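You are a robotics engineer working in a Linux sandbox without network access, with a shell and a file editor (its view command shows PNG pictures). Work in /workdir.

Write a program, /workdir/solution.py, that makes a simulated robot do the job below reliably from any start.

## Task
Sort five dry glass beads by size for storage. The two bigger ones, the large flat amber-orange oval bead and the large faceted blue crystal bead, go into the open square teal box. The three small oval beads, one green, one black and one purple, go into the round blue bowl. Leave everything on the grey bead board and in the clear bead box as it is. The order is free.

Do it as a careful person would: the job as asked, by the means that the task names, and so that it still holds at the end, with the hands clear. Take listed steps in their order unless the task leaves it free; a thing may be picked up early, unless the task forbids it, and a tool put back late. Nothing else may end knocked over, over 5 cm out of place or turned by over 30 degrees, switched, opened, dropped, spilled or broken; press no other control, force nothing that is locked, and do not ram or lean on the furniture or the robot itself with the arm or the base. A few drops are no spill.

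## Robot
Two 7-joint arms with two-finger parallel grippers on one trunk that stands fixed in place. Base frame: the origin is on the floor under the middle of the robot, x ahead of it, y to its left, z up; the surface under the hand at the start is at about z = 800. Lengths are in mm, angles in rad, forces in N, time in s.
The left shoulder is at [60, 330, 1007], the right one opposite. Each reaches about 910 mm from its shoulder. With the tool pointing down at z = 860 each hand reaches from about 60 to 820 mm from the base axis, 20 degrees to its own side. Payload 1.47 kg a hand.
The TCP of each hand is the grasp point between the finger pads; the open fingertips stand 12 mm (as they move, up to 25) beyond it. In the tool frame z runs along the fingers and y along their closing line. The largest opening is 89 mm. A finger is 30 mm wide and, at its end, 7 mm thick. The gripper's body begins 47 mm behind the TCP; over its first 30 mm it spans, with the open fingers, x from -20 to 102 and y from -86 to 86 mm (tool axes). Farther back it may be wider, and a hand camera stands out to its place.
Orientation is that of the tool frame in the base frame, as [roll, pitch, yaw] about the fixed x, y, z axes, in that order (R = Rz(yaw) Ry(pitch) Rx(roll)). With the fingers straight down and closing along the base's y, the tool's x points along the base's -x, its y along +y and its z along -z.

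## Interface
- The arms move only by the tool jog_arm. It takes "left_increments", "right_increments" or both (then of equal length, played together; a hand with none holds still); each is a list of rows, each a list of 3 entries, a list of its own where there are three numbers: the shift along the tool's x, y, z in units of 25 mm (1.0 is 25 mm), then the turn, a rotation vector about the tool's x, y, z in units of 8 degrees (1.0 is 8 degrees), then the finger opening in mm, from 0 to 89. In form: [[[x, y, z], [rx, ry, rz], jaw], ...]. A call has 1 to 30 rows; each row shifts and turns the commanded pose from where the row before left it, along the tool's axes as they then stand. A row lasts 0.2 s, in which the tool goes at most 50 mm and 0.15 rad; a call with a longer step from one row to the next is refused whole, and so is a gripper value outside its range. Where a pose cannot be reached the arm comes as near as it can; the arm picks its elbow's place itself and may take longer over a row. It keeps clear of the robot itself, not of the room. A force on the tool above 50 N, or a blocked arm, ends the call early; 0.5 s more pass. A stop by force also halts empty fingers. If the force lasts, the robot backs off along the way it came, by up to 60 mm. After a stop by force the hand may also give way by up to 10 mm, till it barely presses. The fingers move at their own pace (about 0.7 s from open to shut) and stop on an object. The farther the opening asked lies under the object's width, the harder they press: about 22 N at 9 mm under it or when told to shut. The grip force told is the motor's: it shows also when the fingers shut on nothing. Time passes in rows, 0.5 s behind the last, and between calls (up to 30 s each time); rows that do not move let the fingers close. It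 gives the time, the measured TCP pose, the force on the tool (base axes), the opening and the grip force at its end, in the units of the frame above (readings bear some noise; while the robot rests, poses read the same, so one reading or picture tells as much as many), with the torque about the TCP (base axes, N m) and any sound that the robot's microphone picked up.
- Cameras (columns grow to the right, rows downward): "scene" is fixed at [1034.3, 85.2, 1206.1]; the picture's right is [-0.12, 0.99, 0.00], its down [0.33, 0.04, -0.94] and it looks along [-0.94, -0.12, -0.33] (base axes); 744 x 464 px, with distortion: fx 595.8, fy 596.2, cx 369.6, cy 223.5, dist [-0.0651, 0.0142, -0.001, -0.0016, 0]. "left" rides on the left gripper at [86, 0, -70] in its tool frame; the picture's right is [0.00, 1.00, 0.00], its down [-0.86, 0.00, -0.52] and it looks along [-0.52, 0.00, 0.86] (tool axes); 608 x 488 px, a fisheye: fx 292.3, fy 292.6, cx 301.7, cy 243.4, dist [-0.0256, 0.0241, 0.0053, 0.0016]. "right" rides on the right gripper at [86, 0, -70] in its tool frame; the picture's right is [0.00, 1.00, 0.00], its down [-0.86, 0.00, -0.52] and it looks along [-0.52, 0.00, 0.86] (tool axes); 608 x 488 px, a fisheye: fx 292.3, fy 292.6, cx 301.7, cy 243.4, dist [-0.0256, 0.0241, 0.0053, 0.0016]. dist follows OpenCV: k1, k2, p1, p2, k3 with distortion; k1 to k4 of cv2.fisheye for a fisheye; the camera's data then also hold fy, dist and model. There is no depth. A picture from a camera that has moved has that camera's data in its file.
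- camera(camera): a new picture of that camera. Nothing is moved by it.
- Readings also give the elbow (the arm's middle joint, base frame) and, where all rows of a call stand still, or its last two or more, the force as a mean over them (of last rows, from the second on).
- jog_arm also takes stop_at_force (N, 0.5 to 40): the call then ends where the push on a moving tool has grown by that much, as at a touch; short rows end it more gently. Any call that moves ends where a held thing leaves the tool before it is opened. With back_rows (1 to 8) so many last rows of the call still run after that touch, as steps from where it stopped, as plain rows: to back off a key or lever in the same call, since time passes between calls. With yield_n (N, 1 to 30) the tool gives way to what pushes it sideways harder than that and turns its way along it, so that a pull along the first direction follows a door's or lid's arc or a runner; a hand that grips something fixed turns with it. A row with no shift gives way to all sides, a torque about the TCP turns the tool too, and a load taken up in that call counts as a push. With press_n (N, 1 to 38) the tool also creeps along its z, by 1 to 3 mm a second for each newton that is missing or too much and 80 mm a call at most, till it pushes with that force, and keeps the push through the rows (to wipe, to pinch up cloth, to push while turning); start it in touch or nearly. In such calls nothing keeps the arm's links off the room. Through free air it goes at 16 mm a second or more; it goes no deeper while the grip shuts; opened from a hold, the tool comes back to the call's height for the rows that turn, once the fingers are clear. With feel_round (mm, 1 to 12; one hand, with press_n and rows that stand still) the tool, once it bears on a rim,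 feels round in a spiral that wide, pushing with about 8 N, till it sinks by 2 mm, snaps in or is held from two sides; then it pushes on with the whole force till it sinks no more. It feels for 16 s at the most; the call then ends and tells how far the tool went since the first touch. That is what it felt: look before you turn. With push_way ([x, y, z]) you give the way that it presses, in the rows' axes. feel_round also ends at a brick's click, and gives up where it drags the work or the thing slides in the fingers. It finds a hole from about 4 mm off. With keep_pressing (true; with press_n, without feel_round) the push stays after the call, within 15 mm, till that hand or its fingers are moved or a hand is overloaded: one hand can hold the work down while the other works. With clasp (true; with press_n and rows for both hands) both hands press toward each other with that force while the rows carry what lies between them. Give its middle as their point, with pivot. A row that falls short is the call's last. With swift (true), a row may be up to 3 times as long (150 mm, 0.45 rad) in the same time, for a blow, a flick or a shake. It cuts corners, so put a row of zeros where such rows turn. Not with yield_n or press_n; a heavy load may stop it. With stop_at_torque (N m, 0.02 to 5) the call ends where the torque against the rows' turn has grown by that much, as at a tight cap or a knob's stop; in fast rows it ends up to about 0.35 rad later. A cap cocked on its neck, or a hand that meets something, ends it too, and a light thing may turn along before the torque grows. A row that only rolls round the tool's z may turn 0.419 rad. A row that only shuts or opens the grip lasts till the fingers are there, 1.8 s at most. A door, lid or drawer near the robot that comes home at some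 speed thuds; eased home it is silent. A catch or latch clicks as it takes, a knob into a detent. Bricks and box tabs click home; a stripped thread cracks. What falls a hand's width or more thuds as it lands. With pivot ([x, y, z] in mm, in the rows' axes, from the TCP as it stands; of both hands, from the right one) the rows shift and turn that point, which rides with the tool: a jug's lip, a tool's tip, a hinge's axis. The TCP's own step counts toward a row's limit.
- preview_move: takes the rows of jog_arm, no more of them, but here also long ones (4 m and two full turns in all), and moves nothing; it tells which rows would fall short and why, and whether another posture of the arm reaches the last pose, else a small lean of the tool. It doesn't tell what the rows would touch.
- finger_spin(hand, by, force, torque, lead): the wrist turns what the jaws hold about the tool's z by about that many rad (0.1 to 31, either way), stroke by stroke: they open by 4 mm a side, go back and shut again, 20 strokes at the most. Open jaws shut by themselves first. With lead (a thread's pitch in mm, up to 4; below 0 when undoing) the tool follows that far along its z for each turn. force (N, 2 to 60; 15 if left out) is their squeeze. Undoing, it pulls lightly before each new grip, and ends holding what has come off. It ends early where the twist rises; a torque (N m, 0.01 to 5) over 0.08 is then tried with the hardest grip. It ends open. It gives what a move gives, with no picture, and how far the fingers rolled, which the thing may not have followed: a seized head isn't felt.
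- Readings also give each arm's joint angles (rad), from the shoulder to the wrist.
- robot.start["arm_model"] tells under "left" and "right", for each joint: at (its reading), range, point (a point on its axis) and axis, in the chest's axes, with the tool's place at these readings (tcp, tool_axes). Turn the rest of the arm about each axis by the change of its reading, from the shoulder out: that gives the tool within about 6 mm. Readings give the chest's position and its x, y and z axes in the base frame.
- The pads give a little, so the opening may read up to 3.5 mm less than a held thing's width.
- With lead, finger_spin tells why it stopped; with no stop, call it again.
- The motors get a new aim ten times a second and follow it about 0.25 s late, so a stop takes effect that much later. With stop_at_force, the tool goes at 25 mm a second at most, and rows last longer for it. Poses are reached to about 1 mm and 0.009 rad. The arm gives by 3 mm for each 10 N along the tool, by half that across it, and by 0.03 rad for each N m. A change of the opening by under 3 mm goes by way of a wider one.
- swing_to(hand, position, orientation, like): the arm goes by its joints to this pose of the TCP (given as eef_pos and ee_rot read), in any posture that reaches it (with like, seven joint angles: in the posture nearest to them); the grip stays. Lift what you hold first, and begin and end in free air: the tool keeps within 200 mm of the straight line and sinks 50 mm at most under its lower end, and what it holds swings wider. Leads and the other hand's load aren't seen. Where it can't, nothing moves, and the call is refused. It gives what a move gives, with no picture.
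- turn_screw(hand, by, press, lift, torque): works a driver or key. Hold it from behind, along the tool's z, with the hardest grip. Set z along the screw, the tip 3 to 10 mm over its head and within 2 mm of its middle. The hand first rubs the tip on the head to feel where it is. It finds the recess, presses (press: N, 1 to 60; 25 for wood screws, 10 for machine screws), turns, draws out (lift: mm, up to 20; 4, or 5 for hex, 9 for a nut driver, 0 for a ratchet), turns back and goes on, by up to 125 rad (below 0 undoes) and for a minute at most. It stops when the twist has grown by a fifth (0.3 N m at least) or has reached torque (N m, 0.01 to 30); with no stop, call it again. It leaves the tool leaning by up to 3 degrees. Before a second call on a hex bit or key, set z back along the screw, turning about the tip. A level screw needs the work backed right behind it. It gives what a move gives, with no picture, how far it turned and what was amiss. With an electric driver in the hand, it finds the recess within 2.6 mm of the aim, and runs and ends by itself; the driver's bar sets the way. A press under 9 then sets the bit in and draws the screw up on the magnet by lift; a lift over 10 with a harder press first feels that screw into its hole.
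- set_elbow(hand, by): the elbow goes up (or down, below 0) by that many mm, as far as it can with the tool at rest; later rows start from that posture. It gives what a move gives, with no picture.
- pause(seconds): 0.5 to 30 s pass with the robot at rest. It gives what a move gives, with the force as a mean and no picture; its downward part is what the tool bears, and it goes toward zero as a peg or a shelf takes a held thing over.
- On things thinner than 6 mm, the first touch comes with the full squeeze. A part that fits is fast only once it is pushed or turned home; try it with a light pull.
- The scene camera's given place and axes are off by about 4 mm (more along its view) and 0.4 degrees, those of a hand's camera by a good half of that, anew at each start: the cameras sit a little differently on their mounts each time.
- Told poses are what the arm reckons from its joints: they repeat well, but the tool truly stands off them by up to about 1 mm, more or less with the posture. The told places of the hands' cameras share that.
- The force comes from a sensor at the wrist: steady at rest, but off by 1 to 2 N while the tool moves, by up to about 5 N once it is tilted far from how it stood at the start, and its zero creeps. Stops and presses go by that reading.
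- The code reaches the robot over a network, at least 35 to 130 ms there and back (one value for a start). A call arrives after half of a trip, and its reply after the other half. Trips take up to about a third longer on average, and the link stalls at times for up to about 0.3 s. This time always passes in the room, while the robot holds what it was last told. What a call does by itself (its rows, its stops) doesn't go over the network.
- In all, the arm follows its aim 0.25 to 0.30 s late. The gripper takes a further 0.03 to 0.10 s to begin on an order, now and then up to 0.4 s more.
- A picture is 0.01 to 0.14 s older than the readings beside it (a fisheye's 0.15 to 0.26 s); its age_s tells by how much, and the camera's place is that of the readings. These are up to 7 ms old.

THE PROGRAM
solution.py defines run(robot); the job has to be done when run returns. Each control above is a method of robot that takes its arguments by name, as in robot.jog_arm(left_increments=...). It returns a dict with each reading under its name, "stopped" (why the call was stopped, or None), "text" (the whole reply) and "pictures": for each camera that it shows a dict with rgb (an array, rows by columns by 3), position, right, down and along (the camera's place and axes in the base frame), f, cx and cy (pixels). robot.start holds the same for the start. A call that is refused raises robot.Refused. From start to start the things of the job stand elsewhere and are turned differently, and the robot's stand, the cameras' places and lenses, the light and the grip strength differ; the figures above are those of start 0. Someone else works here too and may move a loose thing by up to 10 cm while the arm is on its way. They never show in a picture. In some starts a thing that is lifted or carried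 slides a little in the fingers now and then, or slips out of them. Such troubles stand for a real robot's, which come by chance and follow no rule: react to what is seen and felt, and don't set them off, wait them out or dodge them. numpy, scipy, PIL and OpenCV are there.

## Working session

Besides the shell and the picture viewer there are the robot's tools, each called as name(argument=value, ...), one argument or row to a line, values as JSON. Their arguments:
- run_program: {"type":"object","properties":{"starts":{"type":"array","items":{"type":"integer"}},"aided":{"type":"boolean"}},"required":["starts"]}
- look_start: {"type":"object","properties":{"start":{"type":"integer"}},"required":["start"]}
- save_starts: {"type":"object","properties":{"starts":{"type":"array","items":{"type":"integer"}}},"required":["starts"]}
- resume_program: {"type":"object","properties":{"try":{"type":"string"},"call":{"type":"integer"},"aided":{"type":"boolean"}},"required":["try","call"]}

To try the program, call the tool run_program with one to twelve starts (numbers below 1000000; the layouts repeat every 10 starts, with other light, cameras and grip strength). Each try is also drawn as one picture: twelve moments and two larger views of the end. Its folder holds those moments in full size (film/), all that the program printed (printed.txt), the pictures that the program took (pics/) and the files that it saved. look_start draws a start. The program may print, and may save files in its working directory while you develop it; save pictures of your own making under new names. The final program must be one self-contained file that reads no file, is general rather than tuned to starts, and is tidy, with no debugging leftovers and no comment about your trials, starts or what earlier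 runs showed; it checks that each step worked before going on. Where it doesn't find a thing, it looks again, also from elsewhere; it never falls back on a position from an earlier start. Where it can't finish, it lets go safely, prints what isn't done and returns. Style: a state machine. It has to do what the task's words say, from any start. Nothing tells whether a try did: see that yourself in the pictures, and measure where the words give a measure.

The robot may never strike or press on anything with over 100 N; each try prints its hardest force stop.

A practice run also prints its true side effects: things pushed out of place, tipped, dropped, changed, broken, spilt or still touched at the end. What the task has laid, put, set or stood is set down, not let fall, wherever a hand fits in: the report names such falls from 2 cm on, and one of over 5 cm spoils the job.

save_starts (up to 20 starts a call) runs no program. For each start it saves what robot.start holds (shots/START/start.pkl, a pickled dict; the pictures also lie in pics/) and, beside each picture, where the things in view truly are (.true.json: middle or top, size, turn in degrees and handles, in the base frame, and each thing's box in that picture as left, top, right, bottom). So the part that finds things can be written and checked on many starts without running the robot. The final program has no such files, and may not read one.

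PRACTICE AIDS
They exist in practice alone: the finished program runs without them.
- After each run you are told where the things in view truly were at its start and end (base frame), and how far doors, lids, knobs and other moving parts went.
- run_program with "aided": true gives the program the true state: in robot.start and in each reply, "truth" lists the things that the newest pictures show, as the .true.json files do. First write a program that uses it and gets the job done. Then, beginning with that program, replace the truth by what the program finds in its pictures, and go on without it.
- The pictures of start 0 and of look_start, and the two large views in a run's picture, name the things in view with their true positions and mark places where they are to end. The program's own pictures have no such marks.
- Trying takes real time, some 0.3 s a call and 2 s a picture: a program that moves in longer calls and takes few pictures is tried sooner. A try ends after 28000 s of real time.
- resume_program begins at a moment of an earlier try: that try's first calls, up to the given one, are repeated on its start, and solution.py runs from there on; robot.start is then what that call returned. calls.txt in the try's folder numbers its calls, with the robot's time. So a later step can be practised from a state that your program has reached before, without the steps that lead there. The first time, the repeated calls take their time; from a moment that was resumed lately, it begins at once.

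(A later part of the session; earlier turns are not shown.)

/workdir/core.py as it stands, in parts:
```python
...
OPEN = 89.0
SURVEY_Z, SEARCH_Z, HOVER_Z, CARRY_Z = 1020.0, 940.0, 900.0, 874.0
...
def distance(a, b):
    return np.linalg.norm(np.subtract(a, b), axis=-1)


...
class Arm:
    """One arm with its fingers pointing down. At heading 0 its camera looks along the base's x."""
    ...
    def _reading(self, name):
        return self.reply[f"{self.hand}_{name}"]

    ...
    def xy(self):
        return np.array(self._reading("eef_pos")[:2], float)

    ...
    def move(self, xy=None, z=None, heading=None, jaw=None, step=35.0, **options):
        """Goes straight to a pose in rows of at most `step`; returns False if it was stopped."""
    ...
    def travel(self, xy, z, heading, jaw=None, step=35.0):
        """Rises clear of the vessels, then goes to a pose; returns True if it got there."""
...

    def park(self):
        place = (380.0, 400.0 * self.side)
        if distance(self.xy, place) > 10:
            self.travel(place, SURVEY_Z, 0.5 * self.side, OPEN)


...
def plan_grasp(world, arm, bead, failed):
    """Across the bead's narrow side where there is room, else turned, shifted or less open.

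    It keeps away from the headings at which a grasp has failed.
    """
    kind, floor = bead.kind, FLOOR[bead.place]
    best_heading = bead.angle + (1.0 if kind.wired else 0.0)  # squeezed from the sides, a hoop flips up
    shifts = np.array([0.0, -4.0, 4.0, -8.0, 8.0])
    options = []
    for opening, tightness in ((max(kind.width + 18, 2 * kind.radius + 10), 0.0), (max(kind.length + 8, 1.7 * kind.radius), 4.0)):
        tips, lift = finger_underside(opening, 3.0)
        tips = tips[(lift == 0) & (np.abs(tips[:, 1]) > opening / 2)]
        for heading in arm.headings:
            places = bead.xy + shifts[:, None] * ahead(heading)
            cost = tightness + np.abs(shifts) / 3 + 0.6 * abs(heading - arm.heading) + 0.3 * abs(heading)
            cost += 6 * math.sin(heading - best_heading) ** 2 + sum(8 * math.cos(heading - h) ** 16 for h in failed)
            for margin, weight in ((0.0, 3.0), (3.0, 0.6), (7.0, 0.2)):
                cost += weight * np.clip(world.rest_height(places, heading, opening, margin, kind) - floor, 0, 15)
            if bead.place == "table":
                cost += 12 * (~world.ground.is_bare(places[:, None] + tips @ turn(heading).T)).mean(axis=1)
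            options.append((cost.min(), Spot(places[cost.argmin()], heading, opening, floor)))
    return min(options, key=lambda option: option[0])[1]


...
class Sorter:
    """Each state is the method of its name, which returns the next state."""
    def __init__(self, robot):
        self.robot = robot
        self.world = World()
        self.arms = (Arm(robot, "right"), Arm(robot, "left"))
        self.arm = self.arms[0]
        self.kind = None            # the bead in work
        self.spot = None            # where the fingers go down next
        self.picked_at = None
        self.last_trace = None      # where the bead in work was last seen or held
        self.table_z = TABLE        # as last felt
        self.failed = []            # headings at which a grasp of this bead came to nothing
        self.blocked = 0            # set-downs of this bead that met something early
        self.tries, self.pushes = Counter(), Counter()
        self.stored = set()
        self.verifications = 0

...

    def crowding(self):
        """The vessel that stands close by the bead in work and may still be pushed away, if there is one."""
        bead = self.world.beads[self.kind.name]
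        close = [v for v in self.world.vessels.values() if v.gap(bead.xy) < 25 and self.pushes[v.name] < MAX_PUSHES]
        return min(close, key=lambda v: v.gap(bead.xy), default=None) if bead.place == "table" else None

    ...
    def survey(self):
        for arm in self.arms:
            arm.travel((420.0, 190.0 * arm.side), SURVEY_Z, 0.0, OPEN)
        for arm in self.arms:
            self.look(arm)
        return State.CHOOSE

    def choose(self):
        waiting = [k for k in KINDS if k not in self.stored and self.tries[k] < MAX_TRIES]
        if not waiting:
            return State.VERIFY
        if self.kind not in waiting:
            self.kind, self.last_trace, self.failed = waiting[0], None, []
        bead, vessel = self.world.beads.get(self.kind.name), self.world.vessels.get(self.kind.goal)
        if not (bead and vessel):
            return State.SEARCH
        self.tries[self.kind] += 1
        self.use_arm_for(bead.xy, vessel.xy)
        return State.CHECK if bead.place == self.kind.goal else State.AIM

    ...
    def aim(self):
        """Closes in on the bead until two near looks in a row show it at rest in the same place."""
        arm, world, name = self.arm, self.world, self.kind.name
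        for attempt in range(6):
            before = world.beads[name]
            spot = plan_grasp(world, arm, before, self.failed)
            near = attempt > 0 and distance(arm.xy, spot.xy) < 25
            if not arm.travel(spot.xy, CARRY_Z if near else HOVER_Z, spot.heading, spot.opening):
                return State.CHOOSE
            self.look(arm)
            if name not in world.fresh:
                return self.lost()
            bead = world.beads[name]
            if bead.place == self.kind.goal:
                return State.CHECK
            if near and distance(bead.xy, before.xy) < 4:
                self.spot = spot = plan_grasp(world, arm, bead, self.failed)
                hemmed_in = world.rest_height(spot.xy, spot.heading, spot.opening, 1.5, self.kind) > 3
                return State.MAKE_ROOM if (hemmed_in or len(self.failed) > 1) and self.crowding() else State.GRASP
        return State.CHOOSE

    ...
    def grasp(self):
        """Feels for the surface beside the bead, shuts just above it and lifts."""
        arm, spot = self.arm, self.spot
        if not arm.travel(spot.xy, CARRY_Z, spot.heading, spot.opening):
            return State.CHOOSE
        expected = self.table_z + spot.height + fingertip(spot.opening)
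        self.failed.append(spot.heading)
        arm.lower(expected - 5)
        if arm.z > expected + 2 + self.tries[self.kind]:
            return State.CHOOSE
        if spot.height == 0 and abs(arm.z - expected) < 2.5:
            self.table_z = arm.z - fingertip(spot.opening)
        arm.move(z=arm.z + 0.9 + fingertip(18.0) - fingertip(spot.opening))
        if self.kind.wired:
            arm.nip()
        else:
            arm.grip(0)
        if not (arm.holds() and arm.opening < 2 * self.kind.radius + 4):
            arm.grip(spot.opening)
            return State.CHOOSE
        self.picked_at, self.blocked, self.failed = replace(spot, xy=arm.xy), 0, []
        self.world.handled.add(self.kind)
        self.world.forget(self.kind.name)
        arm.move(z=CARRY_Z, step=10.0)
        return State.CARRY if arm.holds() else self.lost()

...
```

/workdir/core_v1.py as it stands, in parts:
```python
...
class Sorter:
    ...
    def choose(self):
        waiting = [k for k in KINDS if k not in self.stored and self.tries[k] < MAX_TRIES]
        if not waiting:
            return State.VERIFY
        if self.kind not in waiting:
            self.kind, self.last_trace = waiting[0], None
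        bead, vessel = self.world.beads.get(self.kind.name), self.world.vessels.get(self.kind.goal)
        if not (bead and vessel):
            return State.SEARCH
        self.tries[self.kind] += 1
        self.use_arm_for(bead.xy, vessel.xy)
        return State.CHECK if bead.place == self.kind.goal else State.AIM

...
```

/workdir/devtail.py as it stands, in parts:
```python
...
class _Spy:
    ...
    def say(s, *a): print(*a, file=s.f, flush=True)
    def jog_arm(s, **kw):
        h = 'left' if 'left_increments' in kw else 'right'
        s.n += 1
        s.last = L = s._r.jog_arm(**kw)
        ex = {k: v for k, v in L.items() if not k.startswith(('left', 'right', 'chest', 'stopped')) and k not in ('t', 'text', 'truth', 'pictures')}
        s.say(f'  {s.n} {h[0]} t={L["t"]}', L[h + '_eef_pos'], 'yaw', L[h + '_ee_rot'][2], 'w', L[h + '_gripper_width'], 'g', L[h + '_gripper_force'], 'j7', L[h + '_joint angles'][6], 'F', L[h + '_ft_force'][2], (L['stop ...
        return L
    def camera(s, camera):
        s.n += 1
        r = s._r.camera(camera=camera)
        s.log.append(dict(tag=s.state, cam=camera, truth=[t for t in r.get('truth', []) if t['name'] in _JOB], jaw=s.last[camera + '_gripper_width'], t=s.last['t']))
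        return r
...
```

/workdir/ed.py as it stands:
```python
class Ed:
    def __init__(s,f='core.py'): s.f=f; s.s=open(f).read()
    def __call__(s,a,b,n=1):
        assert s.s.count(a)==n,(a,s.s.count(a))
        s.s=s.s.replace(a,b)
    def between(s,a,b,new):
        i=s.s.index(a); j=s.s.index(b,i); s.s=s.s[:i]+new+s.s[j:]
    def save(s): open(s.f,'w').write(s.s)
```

run_program(
  starts=[11,12,13,14,15,18,16],
  aided=true,
)

```text
start 11: the program ran to its end; ended at 228 s after 139 calls; force stops 0; side effects: none; picture: runs/007_start11/film.png
truly, at the start (base frame, mm): faceted crystal bead middle [491.0, 224.0, 807.0], turned 36.0 degrees; gift box middle [305.0, 223.0, 816.0], turned -143.0 degrees; flat oval glass bead middle [421.0, 221.0, 804.0], turned 99.0 degrees; oval bead middle [461.0, -134.0, 805.0], turned 139.0 degrees; bead bowl middle [359.0, 66.0, 821.0], turned 179.0 degrees; oval bead middle [397.0, -122.0, 805.0], turned -96.0 degrees; oval bead middle [447.0, -288.0, 805.0], turned -27.0 degrees; resin pendant middle [575.0, -347.0, 808.0], turned -90.0 degrees; head pin middle [638.0, 100.0, 812.0], turned 105.0 degrees; flower glass bead middle [644.0, 104.0, 808.0], turned 18.0 degrees; foil glass bead middle [648.0, 118.0, 809.0], turned -98.0 degrees; packet of two rings middle [686.0, -11.0, 817.0], turned -138.0 degrees; bronze coin bead middle [664.0, 115.0, 806.0], turned -115.0 degrees; resin pendant middle [625.0, -347.0, 808.0], turned -90.0 degrees; barrel bead middle [711.0, -127.0, 807.0], turned -20.0 degrees
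truly, at the end (base frame, mm): faceted crystal bead middle [297.0, 233.0, 810.0], turned 70.0 degrees; gift box middle [305.0, 223.0, 816.0], turned -143.0 degrees; flat oval glass bead middle [314.0, 210.0, 808.0], turned 131.0 degrees; oval bead middle [366.0, 56.0, 812.0], turned 136.0 degrees; bead bowl middle [361.0, 66.0, 821.0], turned -177.0 degrees; oval bead middle [354.0, 75.0, 812.0], turned -89.0 degrees; oval bead middle [374.0, 77.0, 812.0], turned 4.0 degrees; pewter blank middle [575.0, -405.0, 806.0], turned -90.0 degrees; resin pendant middle [575.0, -347.0, 808.0], turned -90.0 degrees; packet of blue beads middle [600.0, -475.0, 807.0], turned -90.0 degrees; finishing tray middle [600.0, -460.0, 806.0], turned -90.0 degrees; pewter blank middle [625.0, -405.0, 806.0], turned -90.0 degrees; resin pendant middle [625.0, -347.0, 808.0], turned -90.0 degrees; packet of pink beads middle [600.0, -550.0, 807.0], turned -90.0 degrees; freshly tied bangle middle [730.0, -480.0, 804.0], turned 180.0 degrees; heart bead middle [656.0, 131.0, 806.0], turned -82.0 degrees
Done: the three small beads are in the bowl and the two big ones in the box.

start 12: the program ran to its end; ended at 202 s after 121 calls; force stops 0; side effects: none; picture: runs/007_start12/film.png
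truly, at the start (base frame, mm): faceted crystal bead middle [617.0, 270.0, 807.0], turned -171.0 degrees; gift box middle [575.0, -6.0, 816.0], turned 84.0 degrees; flat oval glass bead middle [425.0, 231.0, 804.0], turned 86.0 degrees; oval bead middle [614.0, -179.0, 805.0], turned -103.0 degrees; bead bowl middle [445.0, 53.0, 821.0], turned -110.0 degrees; oval bead middle [453.0, -217.0, 805.0], turned -94.0 degrees; oval bead middle [566.0, -284.0, 805.0], turned 125.0 degrees; resin pendant middle [675.0, -447.0, 808.0], turned -90.0 degrees; resin pendant middle [725.0, -447.0, 808.0], turned -90.0 degrees; pewter blank middle [675.0, -505.0, 806.0], turned -90.0 degrees; packet of two rings middle [786.0, -111.0, 817.0], turned -138.0 degrees
truly, at the end (base frame, mm): faceted crystal bead middle [575.0, -21.0, 810.0], turned -123.0 degrees; gift box middle [575.0, -6.0, 816.0], turned 84.0 degrees; flat oval glass bead middle [425.0, 231.0, 804.0], turned 86.0 degrees; oval bead middle [447.0, 65.0, 812.0], turned -100.0 degrees; bead bowl middle [445.0, 52.0, 821.0], turned -109.0 degrees; oval bead middle [441.0, 53.0, 813.0], turned 157.0 degrees; oval bead middle [438.0, 40.0, 812.0], turned 72.0 degrees; resin pendant middle [675.0, -447.0, 808.0], turned -90.0 degrees; flower brooch middle [672.0, 495.0, 810.0], turned -90.0 degrees; pewter blank middle [675.0, -505.0, 806.0], turned -90.0 degrees; repair tray middle [700.0, 500.0, 807.0], turned -90.0 degrees; silver cuff middle [722.0, 435.0, 816.0], turned 180.0 degrees; resin pendant middle [725.0, -447.0, 808.0], turned -90.0 degrees; gold bangle middle [700.0, 565.0, 810.0], turned -90.0 degrees; packet of blue beads middle [700.0, -575.0, 807.0], turned -90.0 degrees; finishing tray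 middle [700.0, -560.0, 806.0], turned -90.0 degrees
Not done: the amber bead was not seen in the box.

start 13: the program ran to its end; ended at 259 s after 144 calls; force stops 0; side effects: none; picture: runs/007_start13/film.png
truly, at the start (base frame, mm): faceted crystal bead middle [571.0, 242.0, 807.0], turned -25.0 degrees; gift box middle [403.0, 2.0, 816.0], turned -24.0 degrees; flat oval glass bead middle [405.0, 262.0, 804.0], turned 170.0 degrees; oval bead middle [475.0, -106.0, 805.0], turned -81.0 degrees; bead bowl middle [535.0, 19.0, 821.0], turned -11.0 degrees; oval bead middle [418.0, -127.0, 805.0], turned 34.0 degrees; oval bead middle [470.0, -283.0, 805.0], turned -71.0 degrees
truly, at the end (base frame, mm): faceted crystal bead middle [416.0, 17.0, 810.0], turned 52.0 degrees; gift box middle [403.0, 2.0, 816.0], turned -24.0 degrees; flat oval glass bead middle [396.0, -9.0, 808.0], turned -118.0 degrees; oval bead middle [545.0, 32.0, 812.0], turned -96.0 degrees; bead bowl middle [537.0, 19.0, 821.0], turned -13.0 degrees; oval bead middle [529.0, 12.0, 812.0], turned 51.0 degrees; oval bead middle [548.0, 11.0, 812.0], turned -55.0 degrees; resin pendant middle [625.0, -397.0, 808.0], turned -90.0 degrees; pewter blank middle [625.0, -455.0, 806.0], turned -90.0 degrees; flower brooch middle [622.0, 545.0, 810.0], turned -90.0 degrees; packet of blue beads middle [650.0, -525.0, 807.0], turned -90.0 degrees; resin pendant middle [675.0, -397.0, 808.0], turned -90.0 degrees; finishing tray middle [650.0, -510.0, 806.0], turned -90.0 degrees; pewter blank middle [675.0, -455.0, 806.0], turned -90.0 degrees; silver cuff middle [672.0, 485.0, 816.0], turned -180.0 degrees; repair tray middle [650.0, 550.0, 807.0], turned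 -90.0 degrees
Done: the three small beads are in the bowl and the two big ones in the box.

start 14: the program ran to its end; ended at 238 s after 130 calls; force stops 0; side effects: none; picture: runs/007_start14/film.png
truly, at the start (base frame, mm): faceted crystal bead middle [522.0, 281.0, 807.0], turned 20.0 degrees; gift box middle [396.0, 70.0, 816.0], turned 61.0 degrees; flat oval glass bead middle [384.0, 183.0, 804.0], turned -43.0 degrees; oval bead middle [538.0, -175.0, 805.0], turned -100.0 degrees; bead bowl middle [535.0, -9.0, 821.0], turned 90.0 degrees; oval bead middle [507.0, -216.0, 805.0], turned 158.0 degrees; oval bead middle [570.0, -254.0, 805.0], turned -168.0 degrees; plain brass bar middle [595.0, 680.0, 803.0], turned -90.0 degrees; gold bangle middle [650.0, 565.0, 810.0], turned -90.0 degrees; sponge middle [640.0, 820.0, 816.0]; flower brooch middle [622.0, 495.0, 810.0], turned -90.0 degrees; repair tray middle [650.0, 500.0, 807.0], turned -90.0 degrees; water jug middle [770.0, 680.0, 872.0], turned 0.0 degrees; glue remover spray trigger middle [660.0, 980.0, 980.0], turned to -0.0 degrees (shut 0.0, open 20.0); silver cuff middle [672.0, 435.0, 816.0], turned 180.0 degrees; bench brush middle [740.0, 850.0, 817.0], turned -90.0 degrees
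truly, at the end (base frame, mm): faceted crystal bead middle [388.0, 74.0, 810.0], turned 98.0 degrees; gift box middle [396.0, 70.0, 816.0], turned 61.0 degrees; flat oval glass bead middle [411.0, 62.0, 808.0], turned -27.0 degrees; oval bead middle [537.0, -19.0, 812.0], turned -97.0 degrees; bead bowl middle [536.0, -10.0, 821.0], turned 91.0 degrees; oval bead middle [524.0, -6.0, 812.0], turned 132.0 degrees; oval bead middle [543.0, 0.0, 812.0], turned -106.0 degrees; resin pendant middle [625.0, -447.0, 808.0], turned -90.0 degrees; flower brooch middle [622.0, 495.0, 810.0], turned -90.0 degrees; pewter blank middle [625.0, -505.0, 806.0], turned -90.0 degrees; repair tray middle [650.0, 500.0, 807.0], turned -90.0 degrees; silver cuff middle [672.0, 435.0, 816.0], turned 180.0 degrees; resin pendant middle [675.0, -447.0, 808.0], turned -90.0 degrees; pewter blank middle [675.0, -505.0, 806.0], turned -90.0 degrees; gold bangle middle [650.0, 565.0, 810.0], turned -90.0 degrees; packet of blue beads middle [650.0, -575.0, 807.0], turned -90.0 degrees
truly, parts that move: glue remover spray trigger turns from 0 (shut) to 20 (open) degrees: -0 at the start, -0 to -0 on the way, -0 at the end
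Done: the three small beads are in the bowl and the two big ones in the box.

start 15: the program ran to its end; ended at 235 s after 131 calls; force stops 0; side effects: none; picture: runs/007_start15/film.png
truly, at the start (base frame, mm): faceted crystal bead middle [630.0, 275.0, 807.0], turned 41.0 degrees; gift box middle [426.0, 92.0, 816.0], turned 39.0 degrees; flat oval glass bead middle [564.0, 290.0, 804.0], turned -71.0 degrees; oval bead middle [580.0, -150.0, 805.0], turned -90.0 degrees; bead bowl middle [584.0, -46.0, 821.0], turned 12.0 degrees; oval bead middle [506.0, -166.0, 805.0], turned 78.0 degrees; oval bead middle [627.0, -297.0, 805.0], turned 36.0 degrees
truly, at the end (base frame, mm): faceted crystal bead middle [425.0, 113.0, 810.0], turned 108.0 degrees; gift box middle [426.0, 92.0, 816.0], turned 39.0 degrees; flat oval glass bead middle [436.0, 81.0, 808.0], turned -48.0 degrees; oval bead middle [581.0, -55.0, 812.0], turned -97.0 degrees; bead bowl middle [583.0, -46.0, 821.0], turned 10.0 degrees; oval bead middle [584.0, -29.0, 812.0], turned 92.0 degrees; oval bead middle [586.0, -45.0, 813.0], turned 171.0 degrees; resin pendant middle [675.0, -397.0, 808.0], turned -90.0 degrees; pewter blank middle [675.0, -455.0, 806.0], turned -90.0 degrees; flower brooch middle [672.0, 545.0, 810.0], turned -90.0 degrees; packet of blue beads middle [700.0, -525.0, 807.0], turned -90.0 degrees; finishing tray middle [700.0, -510.0, 806.0], turned -90.0 degrees; resin pendant middle [725.0, -397.0, 808.0], turned -90.0 degrees; pewter blank middle [725.0, -455.0, 806.0], turned -90.0 degrees; silver cuff middle [722.0, 485.0, 816.0], turned 180.0 degrees; repair tray middle [700.0, 550.0, 807.0], turned -90.0 degrees
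Done: the three small beads are in the bowl and the two big ones in the box.

start 18: the program ran to its end; ended at 218 s after 127 calls; force stops 0; side effects: none; picture: runs/007_start18/film.png
truly, at the start (base frame, mm): faceted crystal bead middle [464.0, 242.0, 807.0], turned 9.0 degrees; gift box middle [478.0, 71.0, 816.0], turned -47.0 degrees; flat oval glass bead middle [423.0, 320.0, 804.0], turned 8.0 degrees; oval bead middle [526.0, -88.0, 805.0], turned -158.0 degrees; bead bowl middle [341.0, 79.0, 821.0], turned -116.0 degrees; oval bead middle [424.0, -59.0, 805.0], turned 89.0 degrees; oval bead middle [466.0, -223.0, 805.0], turned -159.0 degrees; head pin middle [638.0, 100.0, 812.0], turned 105.0 degrees; foil glass bead middle [648.0, 118.0, 809.0], turned -98.0 degrees; flower glass bead middle [644.0, 104.0, 808.0], turned 18.0 degrees; heart bead middle [656.0, 131.0, 806.0], turned -82.0 degrees; bronze coin bead middle [664.0, 115.0, 806.0], turned -115.0 degrees; spiral bead middle [676.0, 113.0, 806.0], turned -90.0 degrees; small heart bead middle [667.0, 101.0, 809.0], turned -20.0 degrees; long packet of beads middle [703.0, 261.0, 803.0], turned -87.0 degrees; resin pendant middle [575.0, -347.0, 808.0], turned -90.0 degrees
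truly, at the end (base frame, mm): faceted crystal bead middle [488.0, 81.0, 810.0], turned 21.0 degrees; gift box middle [478.0, 71.0, 816.0], turned -47.0 degrees; flat oval glass bead middle [468.0, 62.0, 808.0], turned 42.0 degrees; oval bead middle [353.0, 86.0, 812.0], turned -135.0 degrees; bead bowl middle [344.0, 78.0, 821.0], turned -116.0 degrees; oval bead middle [340.0, 64.0, 812.0], turned 52.0 degrees; oval bead middle [335.0, 80.0, 812.0], turned 177.0 degrees; pewter blank middle [575.0, -405.0, 806.0], turned -90.0 degrees; resin pendant middle [575.0, -347.0, 808.0], turned -90.0 degrees; packet of blue beads middle [600.0, -475.0, 807.0], turned -90.0 degrees; finishing tray middle [600.0, -460.0, 806.0], turned -90.0 degrees; pewter blank middle [625.0, -405.0, 806.0], turned -90.0 degrees; packet of pink beads middle [600.0, -550.0, 807.0], turned -90.0 degrees; flower brooch middle [572.0, 595.0, 810.0], turned -90.0 degrees; silver cuff middle [622.0, 535.0, 816.0], turned 180.0 degrees; repair tray middle [600.0, 600.0, 807.0], turned -90.0 degrees
Done: the three small beads are in the bowl and the two big ones in the box.

start 16: the program ran to its end; ended at 241 s after 142 calls; force stops 0; side effects: none; picture: runs/007_start16/film.png
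truly, at the start (base frame, mm): faceted crystal bead middle [470.0, 201.0, 807.0], turned -118.0 degrees; gift box middle [310.0, -45.0, 816.0], turned 170.0 degrees; flat oval glass bead middle [296.0, 152.0, 804.0], turned 69.0 degrees; oval bead middle [444.0, -193.0, 805.0], turned -122.0 degrees; bead bowl middle [417.0, 84.0, 821.0], turned 39.0 degrees; oval bead middle [374.0, -215.0, 805.0], turned 12.0 degrees; oval bead middle [462.0, -368.0, 805.0], turned 92.0 degrees; resin pendant middle [575.0, -447.0, 808.0], turned -90.0 degrees; resin pendant middle [625.0, -447.0, 808.0], turned -90.0 degrees; packet of two rings middle [686.0, -111.0, 817.0], turned -138.0 degrees; pewter blank middle [575.0, -505.0, 806.0], turned -90.0 degrees; pewter blank middle [625.0, -505.0, 806.0], turned -90.0 degrees; small bag of spacers middle [719.0, -95.0, 818.0], turned 180.0 degrees; hinged bead box middle [759.0, -219.0, 815.0], turned -106.0 degrees; foil glass bead middle [647.0, 18.0, 809.0], turned -98.0 degrees; flower glass bead middle [644.0, 4.0, 808.0], turned 18.0 degrees
truly, at the end (base frame, mm): faceted crystal bead middle [313.0, -26.0, 810.0], turned -142.0 degrees; gift box middle [310.0, -45.0, 816.0], turned 170.0 degrees; flat oval glass bead middle [307.0, -60.0, 808.0], turned 71.0 degrees; oval bead middle [424.0, 96.0, 812.0], turned -114.0 degrees; bead bowl middle [418.0, 85.0, 821.0], turned 37.0 degrees; oval bead middle [413.0, 77.0, 812.0], turned 60.0 degrees; oval bead middle [404.0, 92.0, 812.0], turned 158.0 degrees; resin pendant middle [575.0, -447.0, 808.0], turned -90.0 degrees; pewter blank middle [575.0, -505.0, 806.0], turned -90.0 degrees; silver cuff middle [622.0, 435.0, 816.0], turned 180.0 degrees; repair tray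 middle [600.0, 500.0, 807.0], turned -90.0 degrees; resin pendant middle [625.0, -447.0, 808.0], turned -90.0 degrees; pewter blank middle [625.0, -505.0, 806.0], turned -90.0 degrees; finishing tray middle [600.0, -560.0, 806.0], turned -90.0 degrees; packet of blue beads middle [600.0, -575.0, 807.0], turned -90.0 degrees; plain brass bar middle [545.0, 680.0, 803.0], turned -90.0 degrees
Done: the three small beads are in the bowl and the two big ones in the box.
```

```bash
cd /workdir; grep SEQ runs/007*/trace.txt | cut -c10-; grep -n "amber" runs/007_start12/trace.txt | cut -c1-200 | head -30;  awk '/STATE aim amber/{c++} c>=1' runs/007_start12/trace.txt | cut -c1-170 | head -14
```

```text
start11/trace.txt:SEQ survey choose aim:gr OK aim:bl grasp choose aim:bl OK aim:pu OK aim:am OK aim:cr OK verify finish
start12/trace.txt:SEQ survey choose aim:gr OK aim:bl OK aim:pu OK aim:am choose aim:am choose aim:am choose aim:am choose aim:am choose aim:am choose aim:am choose aim:am choose aim:cr OK verify finish
start13/trace.txt:SEQ survey choose aim:gr grasp choose aim:gr OK aim:bl OK aim:pu OK aim:am OK aim:cr OK verify finish
start14/trace.txt:SEQ survey choose aim:gr OK aim:bl OK aim:pu OK aim:am OK aim:cr OK verify finish
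start15/trace.txt:SEQ survey choose aim:gr OK aim:bl OK aim:pu OK aim:am OK aim:cr OK verify finish
start16/trace.txt:SEQ survey choose aim:gr OK aim:bl OK aim:pu OK aim:am grasp choose aim:am OK aim:cr OK verify finish
start18/trace.txt:SEQ survey choose aim:gr OK aim:bl OK aim:pu OK aim:am OK aim:cr OK verify finish
5:  4 LOOK l amber@table(425,230) s1.00 e1.4; black@table(451,-212) s0.93 e5.7; bowl(445,54) s1.13 e1.0; crystal@table(616,265) s1.00 e5.4
66:  51 LOOK r amber@table(424,230) s1.00 e1.6; black@bowl(446,53) s1.00 e3.5; bowl(445,51) s1.07 e0.9; crystal@table(614,265) s0.59 e5.8; green@bowl(447,64) s1.00 e1.0
97:STATE aim amber right 
100:STATE choose amber right 
101:STATE aim amber right 
104:STATE choose amber right 
105:STATE aim amber right 
108:STATE choose amber right 
109:STATE aim amber right 
112:STATE choose amber right 
113:STATE aim amber right 
116:STATE choose amber right 
117:STATE aim amber right 
120:STATE choose amber right 
121:STATE aim amber right 
124:STATE choose amber right 
125:STATE aim amber right 
128:STATE choose amber right 
STATE aim amber right 
  74 r t=131.2 [429.7, 113.5, 900.1] yaw 1.233 w 38.7 g 0.1 j7 0.257 F 0.1  
  75 r t=132.1 [430.3, 114.2, 900.5] yaw 1.233 w 38.7 g 0.1 j7 0.26 F 0.1  
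STATE choose amber right 
STATE aim amber right 
  76 r t=133.1 [430.5, 114.1, 900.6] yaw 1.233 w 38.7 g 0.1 j7 0.26 F 0.1  
  77 r t=134.0 [430.5, 114.1, 900.5] yaw 1.233 w 38.7 g 0.2 j7 0.26 F 0.0  
STATE choose amber right 
STATE aim amber right 
  78 r t=135.1 [430.5, 114.1, 900.5] yaw 1.233 w 38.7 g 0.0 j7 0.26 F 0.2  
  79 r t=135.9 [430.5, 114.1, 900.5] yaw 1.233 w 38.7 g 0.0 j7 0.26 F 0.0  
STATE choose amber right 
STATE aim amber right 
  80 r t=137.1 [430.5, 114.1, 900.5] yaw 1.233 w 38.7 g 0.0 j7 0.26 F 0.2  
```

```bash
cd /workdir && grep -B3 -A14 "STATE grasp" runs/007_start11/trace.txt | sed -n '19,40p' | cut -c1-190; echo ...; grep -B4 -A8 "STATE grasp" runs/007_start13/trace.txt | head -16 | cut -c1-190; echo ...;  grep -B4 -A8 "STATE grasp amber" runs/007_start16/trace.txt | head -16| cut -c1-190; grep -h -A12 "STATE grasp crystal" runs/007_start1[1-4]/trace.txt | grep -o " w [0-9.]* g [0-9.]*" | tr '\n' ' '; python3 - <<'E'
import pickle
s=pickle.load(open('/workdir/shots/12/start.pkl','rb'))
print(s['arm_model']['right'])
E
```

```text
--
  29 LOOK r black@table(398,-122) s1.00 e1.0
  30 r t=46.6 [398.1, -121.5, 874.2] yaw 1.576 w 29.5 g 0.0 j7 -0.958 F -0.1  
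  31 LOOK r black@table(397,-121) s1.00 e1.3
STATE grasp black right Spot(xy=array([ 397.01      , -120.66057918]), heading=np.float64(-1.5707963267948966), opening=30, height=0.0)
  32 r t=48.4 [397.2, -120.8, 873.8] yaw 1.569 w 29.5 g 0.1 j7 -0.948 F -0.4  
  33 r t=51.0 [397.1, -120.6, 834.2] yaw 1.569 w 29.5 g 0.1 j7 -1.0 F 0.0  
  34 r t=53.2 [397.0, -121.3, 825.1] yaw 1.569 w 29.5 g 0.1 j7 -1.023 F 0.2 stopped in row 8 (right hand): TOUCH; the commanded  
  35 r t=54.0 [396.8, -120.9, 826.1] yaw 1.569 w 29.5 g 0.0 j7 -1.007 F -0.1  
  36 r t=55.6 [396.9, -120.9, 826.1] yaw 1.569 w 0.0 g 22.9 j7 -1.007 F 0.0  
  37 r t=57.2 [396.9, -120.9, 826.1] yaw 1.569 w 30.0 g 0.2 j7 -1.007 F -0.1  
STATE choose black right 
STATE aim black right 
  38 r t=58.9 [397.3, -121.1, 874.6] yaw 1.567 w 30.0 g 0.1 j7 -0.955 F -0.3  
  39 r t=60.5 [396.8, -120.7, 899.9] yaw 1.045 w 30.0 g 0.0 j7 -0.424 F -0.2  
  40 LOOK r black@table(363,-58) s1.00 e0.7
  41 r t=63.1 [362.9, -57.7, 899.8] yaw 1.047 w 30.0 g 0.1 j7 -0.279 F 0.2  
  42 LOOK r black@table(364,-57) s1.00 e0.9; bowl(363,66) s1.18 e1.0; green@bowl(367,56) s1.00 e0.5
  43 r t=67.0 [364.5, -57.2, 874.0] yaw 2.101 w 30.0 g 0.0 j7 -1.351 F -0.4  
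  44 LOOK r black@table(363,-57) s1.00 e0.8; bowl(360,66) s0.91 e2.0; green@bowl(367,57) s1.00 e0.7
STATE grasp black right Spot(xy=array([363.49287411, -57.36212343]), heading=np.float64(-0.9599310885968813), opening=30, height=0.0)
  45 r t=69.6 [363.3, -57.1, 873.9] yaw 2.181 w 30.0 g 0.1 j7 -1.428 F 0.0  
...
  6 r t=14.2 [471.4, -101.1, 899.6] yaw 0.965 w 29.6 g 0.0 j7 -0.48 F 0.1  
  7 LOOK r bowl(537,21) s0.61 e3.0; box(406,4) s0.93 e3.5; green@table(478,-103) s1.00 e4.3
  8 r t=18.6 [477.7, -102.7, 873.6] yaw 1.744 w 29.6 g 0.0 j7 -1.288 F 0.1  
  9 LOOK r black@table(420,-124) s1.00 e3.1; bowl(536,20) s0.81 e1.1; box(404,3) s1.62 e2.0; green@table(477,-105) s1.00 e1.9
STATE grasp green right Spot(xy=array([ 476.63720077, -105.064437  ]), heading=np.float64(-1.3962634015954636), opening=30, height=0.0)
  10 r t=21.1 [476.7, -105.4, 874.0] yaw 1.744 w 29.6 g 0.1 j7 -1.292 F 0.1  
  11 r t=23.9 [476.1, -105.2, 832.8] yaw 1.744 w 29.6 g 0.0 j7 -1.333 F 0.1  
  12 r t=26.1 [476.6, -104.6, 825.7] yaw 1.744 w 29.6 g 0.1 j7 -1.339 F 0.4 stopped in row 8 (right hand): TOUCH; the commanded  
  13 r t=26.9 [476.5, -104.8, 826.8] yaw 1.744 w 29.6 g 0.0 j7 -1.337 F 0.1  
  14 r t=28.6 [476.5, -104.8, 826.9] yaw 1.744 w 0.0 g 22.7 j7 -1.337 F 0.0  
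  15 r t=30.4 [476.5, -104.8, 826.9] yaw 1.744 w 30.0 g 0.1 j7 -1.337 F 0.0  
STATE choose green right 
STATE aim green right 
--
  19 r t=38.5 [450.7, -153.8, 900.0] yaw 2.269 w 30.0 g 0.1 j7 -1.826 F 0.1  
  20 LOOK r black@table(418,-127) s1.00 e0.5; bowl(535,18) s0.89 e0.7; box(404,3) s1.21 e1.0; green@table(451,-155) s1.00 e2.0
...
  75 l t=130.3 [295.7, 153.4, 900.0] yaw -2.358 w 38.8 g 0.0 j7 -1.698 F 0.2  
  76 LOOK l amber@table(295,153) s1.00 e1.8; black@bowl(414,78) s1.00 e1.2; bowl(417,87) s0.94 e2.0; box(308,-44) s1.10 e1.8; green@bowl(425,98) s1.00 e2.2
  77 l t=132.9 [294.9, 154.1, 873.7] yaw -2.358 w 38.8 g 0.1 j7 -1.693 F 0.0  
  78 LOOK l amber@table(294,154) s1.00 e42.4; bowl(415,89) s0.74 e5.2; green@bowl(423,99) s1.00 e3.2
STATE grasp amber left Spot(xy=array([294.00422195, 154.02723194]), heading=np.float64(0.8726646259971648), opening=39, height=0.0)
  79 l t=135.3 [293.5, 153.6, 873.8] yaw -2.267 w 38.8 g 0.1 j7 -1.607 F -0.1  
  80 l t=138.0 [294.0, 153.3, 833.2] yaw -2.269 w 38.8 g 0.1 j7 -1.616 F 0.1  
  81 l t=140.3 [294.1, 153.0, 824.4] yaw -2.269 w 38.8 g 0.1 j7 -1.616 F 0.3 stopped in row 9 (left hand): TOUCH; the commanded p 
  82 l t=141.1 [294.3, 153.0, 826.4] yaw -2.269 w 38.8 g 0.1 j7 -1.616 F 0.2  
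  83 l t=142.7 [294.3, 153.0, 826.4] yaw -2.269 w 0.0 g 22.8 j7 -1.616 F 0.1  
  84 l t=144.2 [294.3, 153.0, 826.4] yaw -2.269 w 38.8 g 0.2 j7 -1.616 F 0.0  
STATE choose amber left 
STATE aim amber left 
--
  88 l t=151.4 [303.3, 212.1, 899.6] yaw -1.658 w 38.8 g 0.0 j7 -1.21 F 0.0  
  89 LOOK l amber@table(301,212) s1.00 e1.8; black@bowl(416,79) s1.00 e3.5; bowl(417,87) s0.72 e2.3; crystal@table(470,198) s1.00 e2.8; green@bowl(425,98) s1.00 e2.3; purple@bowl(406,94) s1.
 w 48.4 g 0.0  w 48.4 g 0.1  w 48.4 g 0.1  w 48.4 g 0.0  w 28.4 g 0.2  w 24.4 g 0.1  w 20.9 g 1.2  w 20.9 g 11.6  w 20.9 g 11.1  w 20.9 g 11.5  w 20.9 g 11.6  w 48.3 g 0.2  w 48.3 g 0.1  w 48.3 g 0.2  w 48.3 g 0.1  w 29.1 g 0.1  w 25.2 g 0.2  w 21.3 g 0.0  w 18.3 g 0.4  w 18.9 g 8.7  w 18.9 g 8.7  w 18.9 g 8.9  w 47.7 g 0.0  w 47.7 g 0.1  w 47.7 g 0.0  w 47.7 g 0.1  w 28.9 g 0.0  w 25.5 g 0.0  w 21.5 g 0.0  w 19.6 g 3.5  w 16.6 g 0.0  w 14.8 g 3.4  w 14.8 g 10.0  w 14.8 g 9.7  w 47.9 g 0.2  w 47.9 g 0.0  w 47.9 g 0.0  w 47.9 g 0.1  w 29.2 g 0.0  w 26.4 g 0.0  w 23.1 g 0.2  w 20.4 g 2.4  w 20.4 g 9.6  w 20.4 g 9.1  w 20.4 g 8.8 {'at': [1.54549, -0.6627, -0.94754, 2.03662, -0.52377, 1.53624, -2.40751], 'range': [[-3.05433, 3.05433], [-2.02458, 2.05949], [-3.05433, 3.05433], [-0.05236, 3.15905], [-3.05433, 3.05433], [-1.65806, 3.10669], [-3.05433, 3.05433]], 'point': [[60.0, -330.0, 0.0], [60.0, -330.0, 0.0], [55.4, -510.2, 231.0], [98.7, -487.1, 249.8], [380.6, -285.3, 305.5], [380.6, -285.3, 305.5], [437.2, -234.4, 208.6]], 'axis': [[0.0, 0.0, 1.0], [-0.9997, 0.0253, 0.0], [-0.0156, -0.615, 0.7883], [-0.5673, 0.6547, 0.4996], [0.7426, 0.6689, -0.0333], [-0.6693, 0.743, -0.0003], [0.0011, 0.0006, -1.0]], 'slides': [False, False, False, False, False, False, False], 'tcp': [437.3, -234.3, 58.8], 'tool_axes':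 [[-1.0, 0.0009, -0.0011], [0.0009, 1.0, 0.0006], [0.0011, 0.0006, -1.0]]}
```

```bash
cd /workdir && grep -n " l t=" runs/007_start12/trace.txt | head -4 | cut -c1-120; sed -n 92,98p runs/007_start12/trace.txt | cut -c1-150; cat > exp_reach.py <<'E'


class Pre:
    def __init__(s, robot): s.r = robot; s.start = robot.start
    def jog_arm(s, **kw):
        s.out = s.r.preview_move(**kw); raise StopIteration
def run(robot):
    arm = Arm(robot, 'right')
    arm.move((425, 231), 900)
    print(arm.reply['text'][:900])
    L = Arm(robot, 'left'); L.reply = arm.reply
    L.move((300, 520), 1050); arm.reply = L.reply
    arm.move((425, 231), 900)
    print(arm.reply['text'][:700])
    r = robot.preview_move(right_increments=[[[0, 0, -1], [0, 0, 0], 40]] * 3)
    print({k: v for k, v in r.items() if k != 'truth'})
E
cat core.py exp_reach.py > solution.py
```

```text
3:  2 l t=2.5 [419.8, 190.3, 1020.1] yaw -3.141 w 88.8 g 0.1 j7 -2.552 F 0.4  
7:  5 l t=8.8 [379.5, 400.9, 1018.8] yaw -2.641 w 88.8 g 0.0 j7 -2.398 F 0.0  
131:  91 l t=152.6 [614.5, 264.0, 900.2] yaw -2.705 w 48.3 g 0.1 j7 -2.892 F 0.1  
133:  93 l t=155.2 [616.3, 263.5, 873.8] yaw -2.445 w 48.3 g 0.0 j7 -2.663 F 0.2  
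  71 r t=126.1 [438.2, 38.8, 882.3] yaw 1.045 w 17.7 g 0.1 j7 0.176 F 0.3  
STATE check purple right 
  72 r t=127.5 [432.1, 29.3, 899.5] yaw 1.045 w 88.8 g 0.0 j7 0.155 F 0.3  
  73 LOOK r bowl(445,51) s1.14 e0.8; box(575,-9) s0.87 e2.7; green@bowl(447,63) s1.00 e2.0; purple@bowl(438,39) s1.00 e1.1
STATE choose purple right 
STATE aim amber right 
  74 r t=131.2 [429.7, 113.5, 900.1] yaw 1.233 w 38.7 g 0.1 j7 0.257 F 0.1  
```

resume_program(
  try="007_start12",
  call=75,
)

```text
start 12: the program ran to its end; ended at 137 s after 4 calls; force stops 0; side effects: none; picture: runs/008_start12/film.png
truly, at the start (base frame, mm): faceted crystal bead middle [617.0, 270.0, 807.0], turned -171.0 degrees; gift box middle [575.0, -6.0, 816.0], turned 84.0 degrees; flat oval glass bead middle [425.0, 231.0, 804.0], turned 86.0 degrees; oval bead middle [614.0, -179.0, 805.0], turned -103.0 degrees; bead bowl middle [445.0, 53.0, 821.0], turned -110.0 degrees; oval bead middle [453.0, -217.0, 805.0], turned -94.0 degrees; oval bead middle [566.0, -284.0, 805.0], turned 125.0 degrees; resin pendant middle [675.0, -447.0, 808.0], turned -90.0 degrees; resin pendant middle [725.0, -447.0, 808.0], turned -90.0 degrees; pewter blank middle [675.0, -505.0, 806.0], turned -90.0 degrees; packet of two rings middle [786.0, -111.0, 817.0], turned -138.0 degrees
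truly, at the end (base frame, mm): faceted crystal bead middle [617.0, 270.0, 807.0], turned -171.0 degrees; gift box middle [575.0, -6.0, 816.0], turned 84.0 degrees; flat oval glass bead middle [425.0, 231.0, 804.0], turned 86.0 degrees; oval bead middle [447.0, 65.0, 812.0], turned -100.0 degrees; bead bowl middle [445.0, 52.0, 821.0], turned -109.0 degrees; oval bead middle [441.0, 53.0, 813.0], turned 157.0 degrees; oval bead middle [438.0, 40.0, 812.0], turned 72.0 degrees; head pin middle [738.0, 0.0, 812.0], turned 105.0 degrees; foil glass bead middle [747.0, 18.0, 809.0], turned -98.0 degrees; flower glass bead middle [744.0, 4.0, 808.0], turned 18.0 degrees; heart bead middle [756.0, 31.0, 806.0], turned -82.0 degrees; bronze coin bead middle [764.0, 15.0, 806.0], turned -115.0 degrees; spiral bead middle [776.0, 13.0, 806.0], turned -90.0 degrees; small heart bead middle [767.0, 1.0, 809.0], turned -20.0 degrees; long packet of beads middle [803.0, 161.0, 803.0], turned -87.0 degrees; oval clasp middle [816.0, 33.0, 813.0], turned -85.0 degrees
t: 133.4
left_eef_pos: [380.0, 399.8, 1018.8]
left_ee_rot: [-3.14, 0.002, -2.641]
left_ft_force: [0.1, -0.2, 0.1]
left_ft_torque: [0.04, 0.01, -0.01]
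left_gripper_width: 88.8
left_gripper_force: 0.2
left_joint angles: [0.735, -0.74, -0.716, 2.347, -0.464, 1.412, -2.398]
left_elbow: [-42.1, 467.9, 1249.8]
right_eef_pos: [430.4, 114.1, 900.4]
right_ee_rot: [-3.14, -0.002, 1.232]
right_ft_force: [0.0, 0.0, 0.3]
right_ft_torque: [-0.01, -0.01, 0.0]
right_gripper_width: 88.5
right_gripper_force: 0.2
right_joint angles: [3.06, -1.121, -1.62, 1.599, -1.119, 1.513, 0.26]
right_elbow: [328.0, -300.0, 1132.1]
right hand out of reach, approached as far as the arm can: row 1 (row 1: joint 1 at its end (1 is at the shoulder); short by 29.0 mm and 0.0 rad)
right joints allow a turn about the tool's z of: [2.793, -3.316]
chest position: [0.0, -0.0, 1007.0]
chest axes: [[1.0, 0.0, 0.0], [0.0, 1.0, 0.0],
t: 136.7
left_eef_pos: [300.7, 520.0, 1049.8]
left_ee_rot: [-3.14, 0.002, -2.641]
left_ft_force: [0.4, -0.2, 0.1]
left_ft_torque: [0.03, 0.07, 0.01]
left_gripper_width: 88.8
left_gripper_force: 0.0
left_joint angles: [0.531, -0.969, -0.75, 2.288, -0.599, 1.651, -2.651]
left_elbow: [-110.9, 472.0, 1205.0]
right_eef_pos: [430.3, 114.2, 900.4]
right_ee_rot: [-3.14, -0.002, 1.232]
right_ft_force: [0.0, 0.4, 0.2]
right_ft_torque: [-0.06, 0.0, 0.0]
right_gripper_width: 88.5
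right_gripper_force: 0.0
right_joint angles: [3.06, -1.119, -1.62, 1.599, -1.119, 1.513, 0.26]
right_elbow: [328.0, -299.0, 1131.9]
right hand out of reach, approached as far as the arm can: row 1 (row 1: joint 1 at its end (1 
{'stopped': None, 'text': 'right hand would fall short: row 1, 2, 3 (row 1: joint 1 at its end (1 is at the shoulder); short by 8.0 mm and 0.0 rad; another posture of the arm reaches the last pose)', 'right hand would fall short': 'row 1, 2, 3 (row 1: joint 1 at its end (1 is at the shoulder); short by 8.0 mm and 0.0 rad; another posture of the arm reaches the last pose)', 'pictures': {}}
```

```bash
cd /workdir && cat > kin.py <<'E'
import pickle,numpy as np
from scipy.spatial.transform import Rotation as R
from scipy.optimize import least_squares
S=pickle.load(open('shots/12/start.pkl','rb'))
def fk(m,q):
    p=np.array(m['tcp']); A=np.array(m['tool_axes'],float)
    for i in range(6,-1,-1):
        r=R.from_rotvec(np.array(m['axis'][i])*(q[i]-m['at'][i])); o=np.array(m['point'][i])
        p=o+r.apply(p-o); A=r.apply(A)
    return p+(0,0,1007),A
if __name__=='__main__':
  for hand,side in (('right',-1),('left',1)):
    m=S['arm_model'][hand]; print(hand,m['at'],m['range'])
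    lo,hi=np.array(m['range']).T.copy(); hi[1]=-0.05; lo[6],hi[6]=-9,9
    for z in (826,900):
        out=[]
        for x in (250,300,350,400,450,500,550,600,650,700,750):
            q=np.array(m['at']); last=None
            for y in range(-200,400,10):
                T=np.array([x,-y*side,z])
                def res(q_):
                    p,A=fk(m,q_); return np.r_[p-T,300*A[2,:2],0.3*(q_-q)]
                r=least_squares(res,np.clip(q,lo+1e-6,hi-1e-6),bounds=(lo,hi),max_nfev=30)
                if np.linalg.norm(r.fun[:5])>2: break
                q=r.x; last=y
            out.append((x,last,round(q[0],2)))
        print(z,out)
E
time python3 kin.py | sed 's/np.float64//g'
```

```text
right [1.54549, -0.6627, -0.94754, 2.03662, -0.52377, 1.53624, -2.40751] [[-3.05433, 3.05433], [-2.02458, 2.05949], [-3.05433, 3.05433], [-0.05236, 3.15905], [-3.05433, 3.05433], [-1.65806, 3.10669], [-3.05433, 3.05433]]
826 [(250, 110, (3.05)), (300, 120, (3.05)), (350, 120, (3.05)), (400, 120, (3.05)), (450, 110, (3.05)), (500, 90, (3.05)), (550, 70, (3.05)), (600, 40, (3.05)), (650, 0, (3.05)), (700, -60, (3.05)), (750, -150, (3.05))]
900 [(250, 120, (3.04)), (300, 120, (3.03)), (350, 120, (3.04)), (400, 120, (3.05)), (450, 110, (3.05)), (500, 90, (3.05)), (550, 60, (3.04)), (600, 30, (3.05)), (650, -10, (3.05)), (700, -80, (3.04)), (750, -180, (3.05))]
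left [1.14755, -0.5414, -0.45413, 2.0567, -0.22846, 1.5804, -2.39302] [[-3.05433, 3.05433], [-2.02458, 2.05949], [-3.05433, 3.05433], [-0.05236, 3.15905], [-3.05433, 3.05433], [-1.65806, 3.10669], [-3.05433, 3.05433]]
826 [(250, 110, (3.05)), (300, 120, (3.05)), (350, 120, (3.05)), (400, 120, (3.05)), (450, 110, (3.05)), (500, 90, (3.05)), (550, 70, (3.05)), (600, 40, (3.05)), (650, 0, (3.05)), (700, -60, (3.05)), (750, -150, (3.05))]
900 [(250, 120, (3.05)), (300, 120, (3.03)), (350, 120, (3.04)), (400, 120, (3.05)), (450, 110, (3.05)), (500, 90, (3.05)), (550, 60, (3.05)), (600, 30, (3.05)), (650, -10, (3.05)), (700, -80, (3.05)), (750, -180, (3.05))]
real	0m33.957s
user	0m33.822s
sys	0m0.088s
```

```bash
cd /workdir && python3 - <<'E'
from ed import Ed
rep=Ed()
rep('''    def park(self):''','''    def free_shoulder(self):
        """Swings, on the spot, to the twin posture in which the first joint lets the arm cross the middle."""
        first, second, third, *rest = self._reading("joint angles")
        if second < 0:
            self.reply = self.robot.swing_to(
                hand=self.hand, position=self._reading("eef_pos"), orientation=self._reading("ee_rot"),
                like=[first - math.pi, -second, third + math.pi, *rest])

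    def park(self):''')
rep('''            arm.travel((420.0, 190.0 * arm.side), SURVEY_Z, 0.0, OPEN)
''','''            arm.travel((420.0, 190.0 * arm.side), SURVEY_Z, 0.0, OPEN)
            arm.free_shoulder()
''')
# failed grasps are remembered with their place
rep('''    It keeps away from the headings at which a grasp has failed.''','''    It keeps away from the headings in `failed`.''')
rep('''        self.failed = []            # headings at which a grasp of this bead came to nothing
''','''        self.misses = []            # the spots at which a grasp came to nothing
''')
rep('''    def crowding(self):''','''    def failed_headings(self, bead):
        return [spot.heading for spot in self.misses if distance(spot.xy, bead.xy) < 14]

    def crowding(self):''')
rep('self.kind, self.last_trace, self.failed = waiting[0], None, []','self.kind, self.last_trace = waiting[0], None')
rep('plan_grasp(world, arm, before, self.failed)','plan_grasp(world, arm, before, self.failed_headings(before))')
rep('''                self.spot = spot = plan_grasp(world, arm, bead, self.failed)
''','''                failed = self.failed_headings(bead)
                self.spot = spot = plan_grasp(world, arm, bead, failed)
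''')
rep('len(self.failed) > 1','len(failed) > 1')
rep('        self.failed = []\n','        self.misses.clear()\n')
rep('        self.failed.append(spot.heading)\n','        self.misses.append(spot)\n')
rep('        self.picked_at, self.blocked, self.failed = replace(spot, xy=arm.xy), 0, []\n','        self.picked_at, self.blocked = self.misses.pop(), 0\n')
rep.save()
rep=Ed('devtail.py')
rep("'j7', L[h + '_joint angles'][6],","'q', ' '.join('%.1f' % v for v in L[h + '_joint angles']),")
rep('''    def camera(s, camera):''','''    def swing_to(s, **kw):
        s.n += 1; h = kw['hand']; s.last = L = s._r.swing_to(**kw)
        s.say(f'  {s.n} SWING {h[0]} t={L["t"]}', L[h + '_eef_pos'], L[h + '_ee_rot'], L[h + '_joint angles'], L[h + '_elbow'], L['stopped'])
        return L
    def camera(s, camera):''')
rep.save()
E
cat > force_arm.py <<'E'

def _use(self, *places):
    self.arm = self.arms[0] if self.robot.start['left_eef_pos'][1] * 0 == 0 and self.world.vessels['box'].xy[0] > 500 else self.arms[1]
    [a for a in self.arms if a is not self.arm][0].park()
Sorter.use_arm_for = _use
E
cat core.py devtail.py force_arm.py > solution.py
```

```text
(no output)
```

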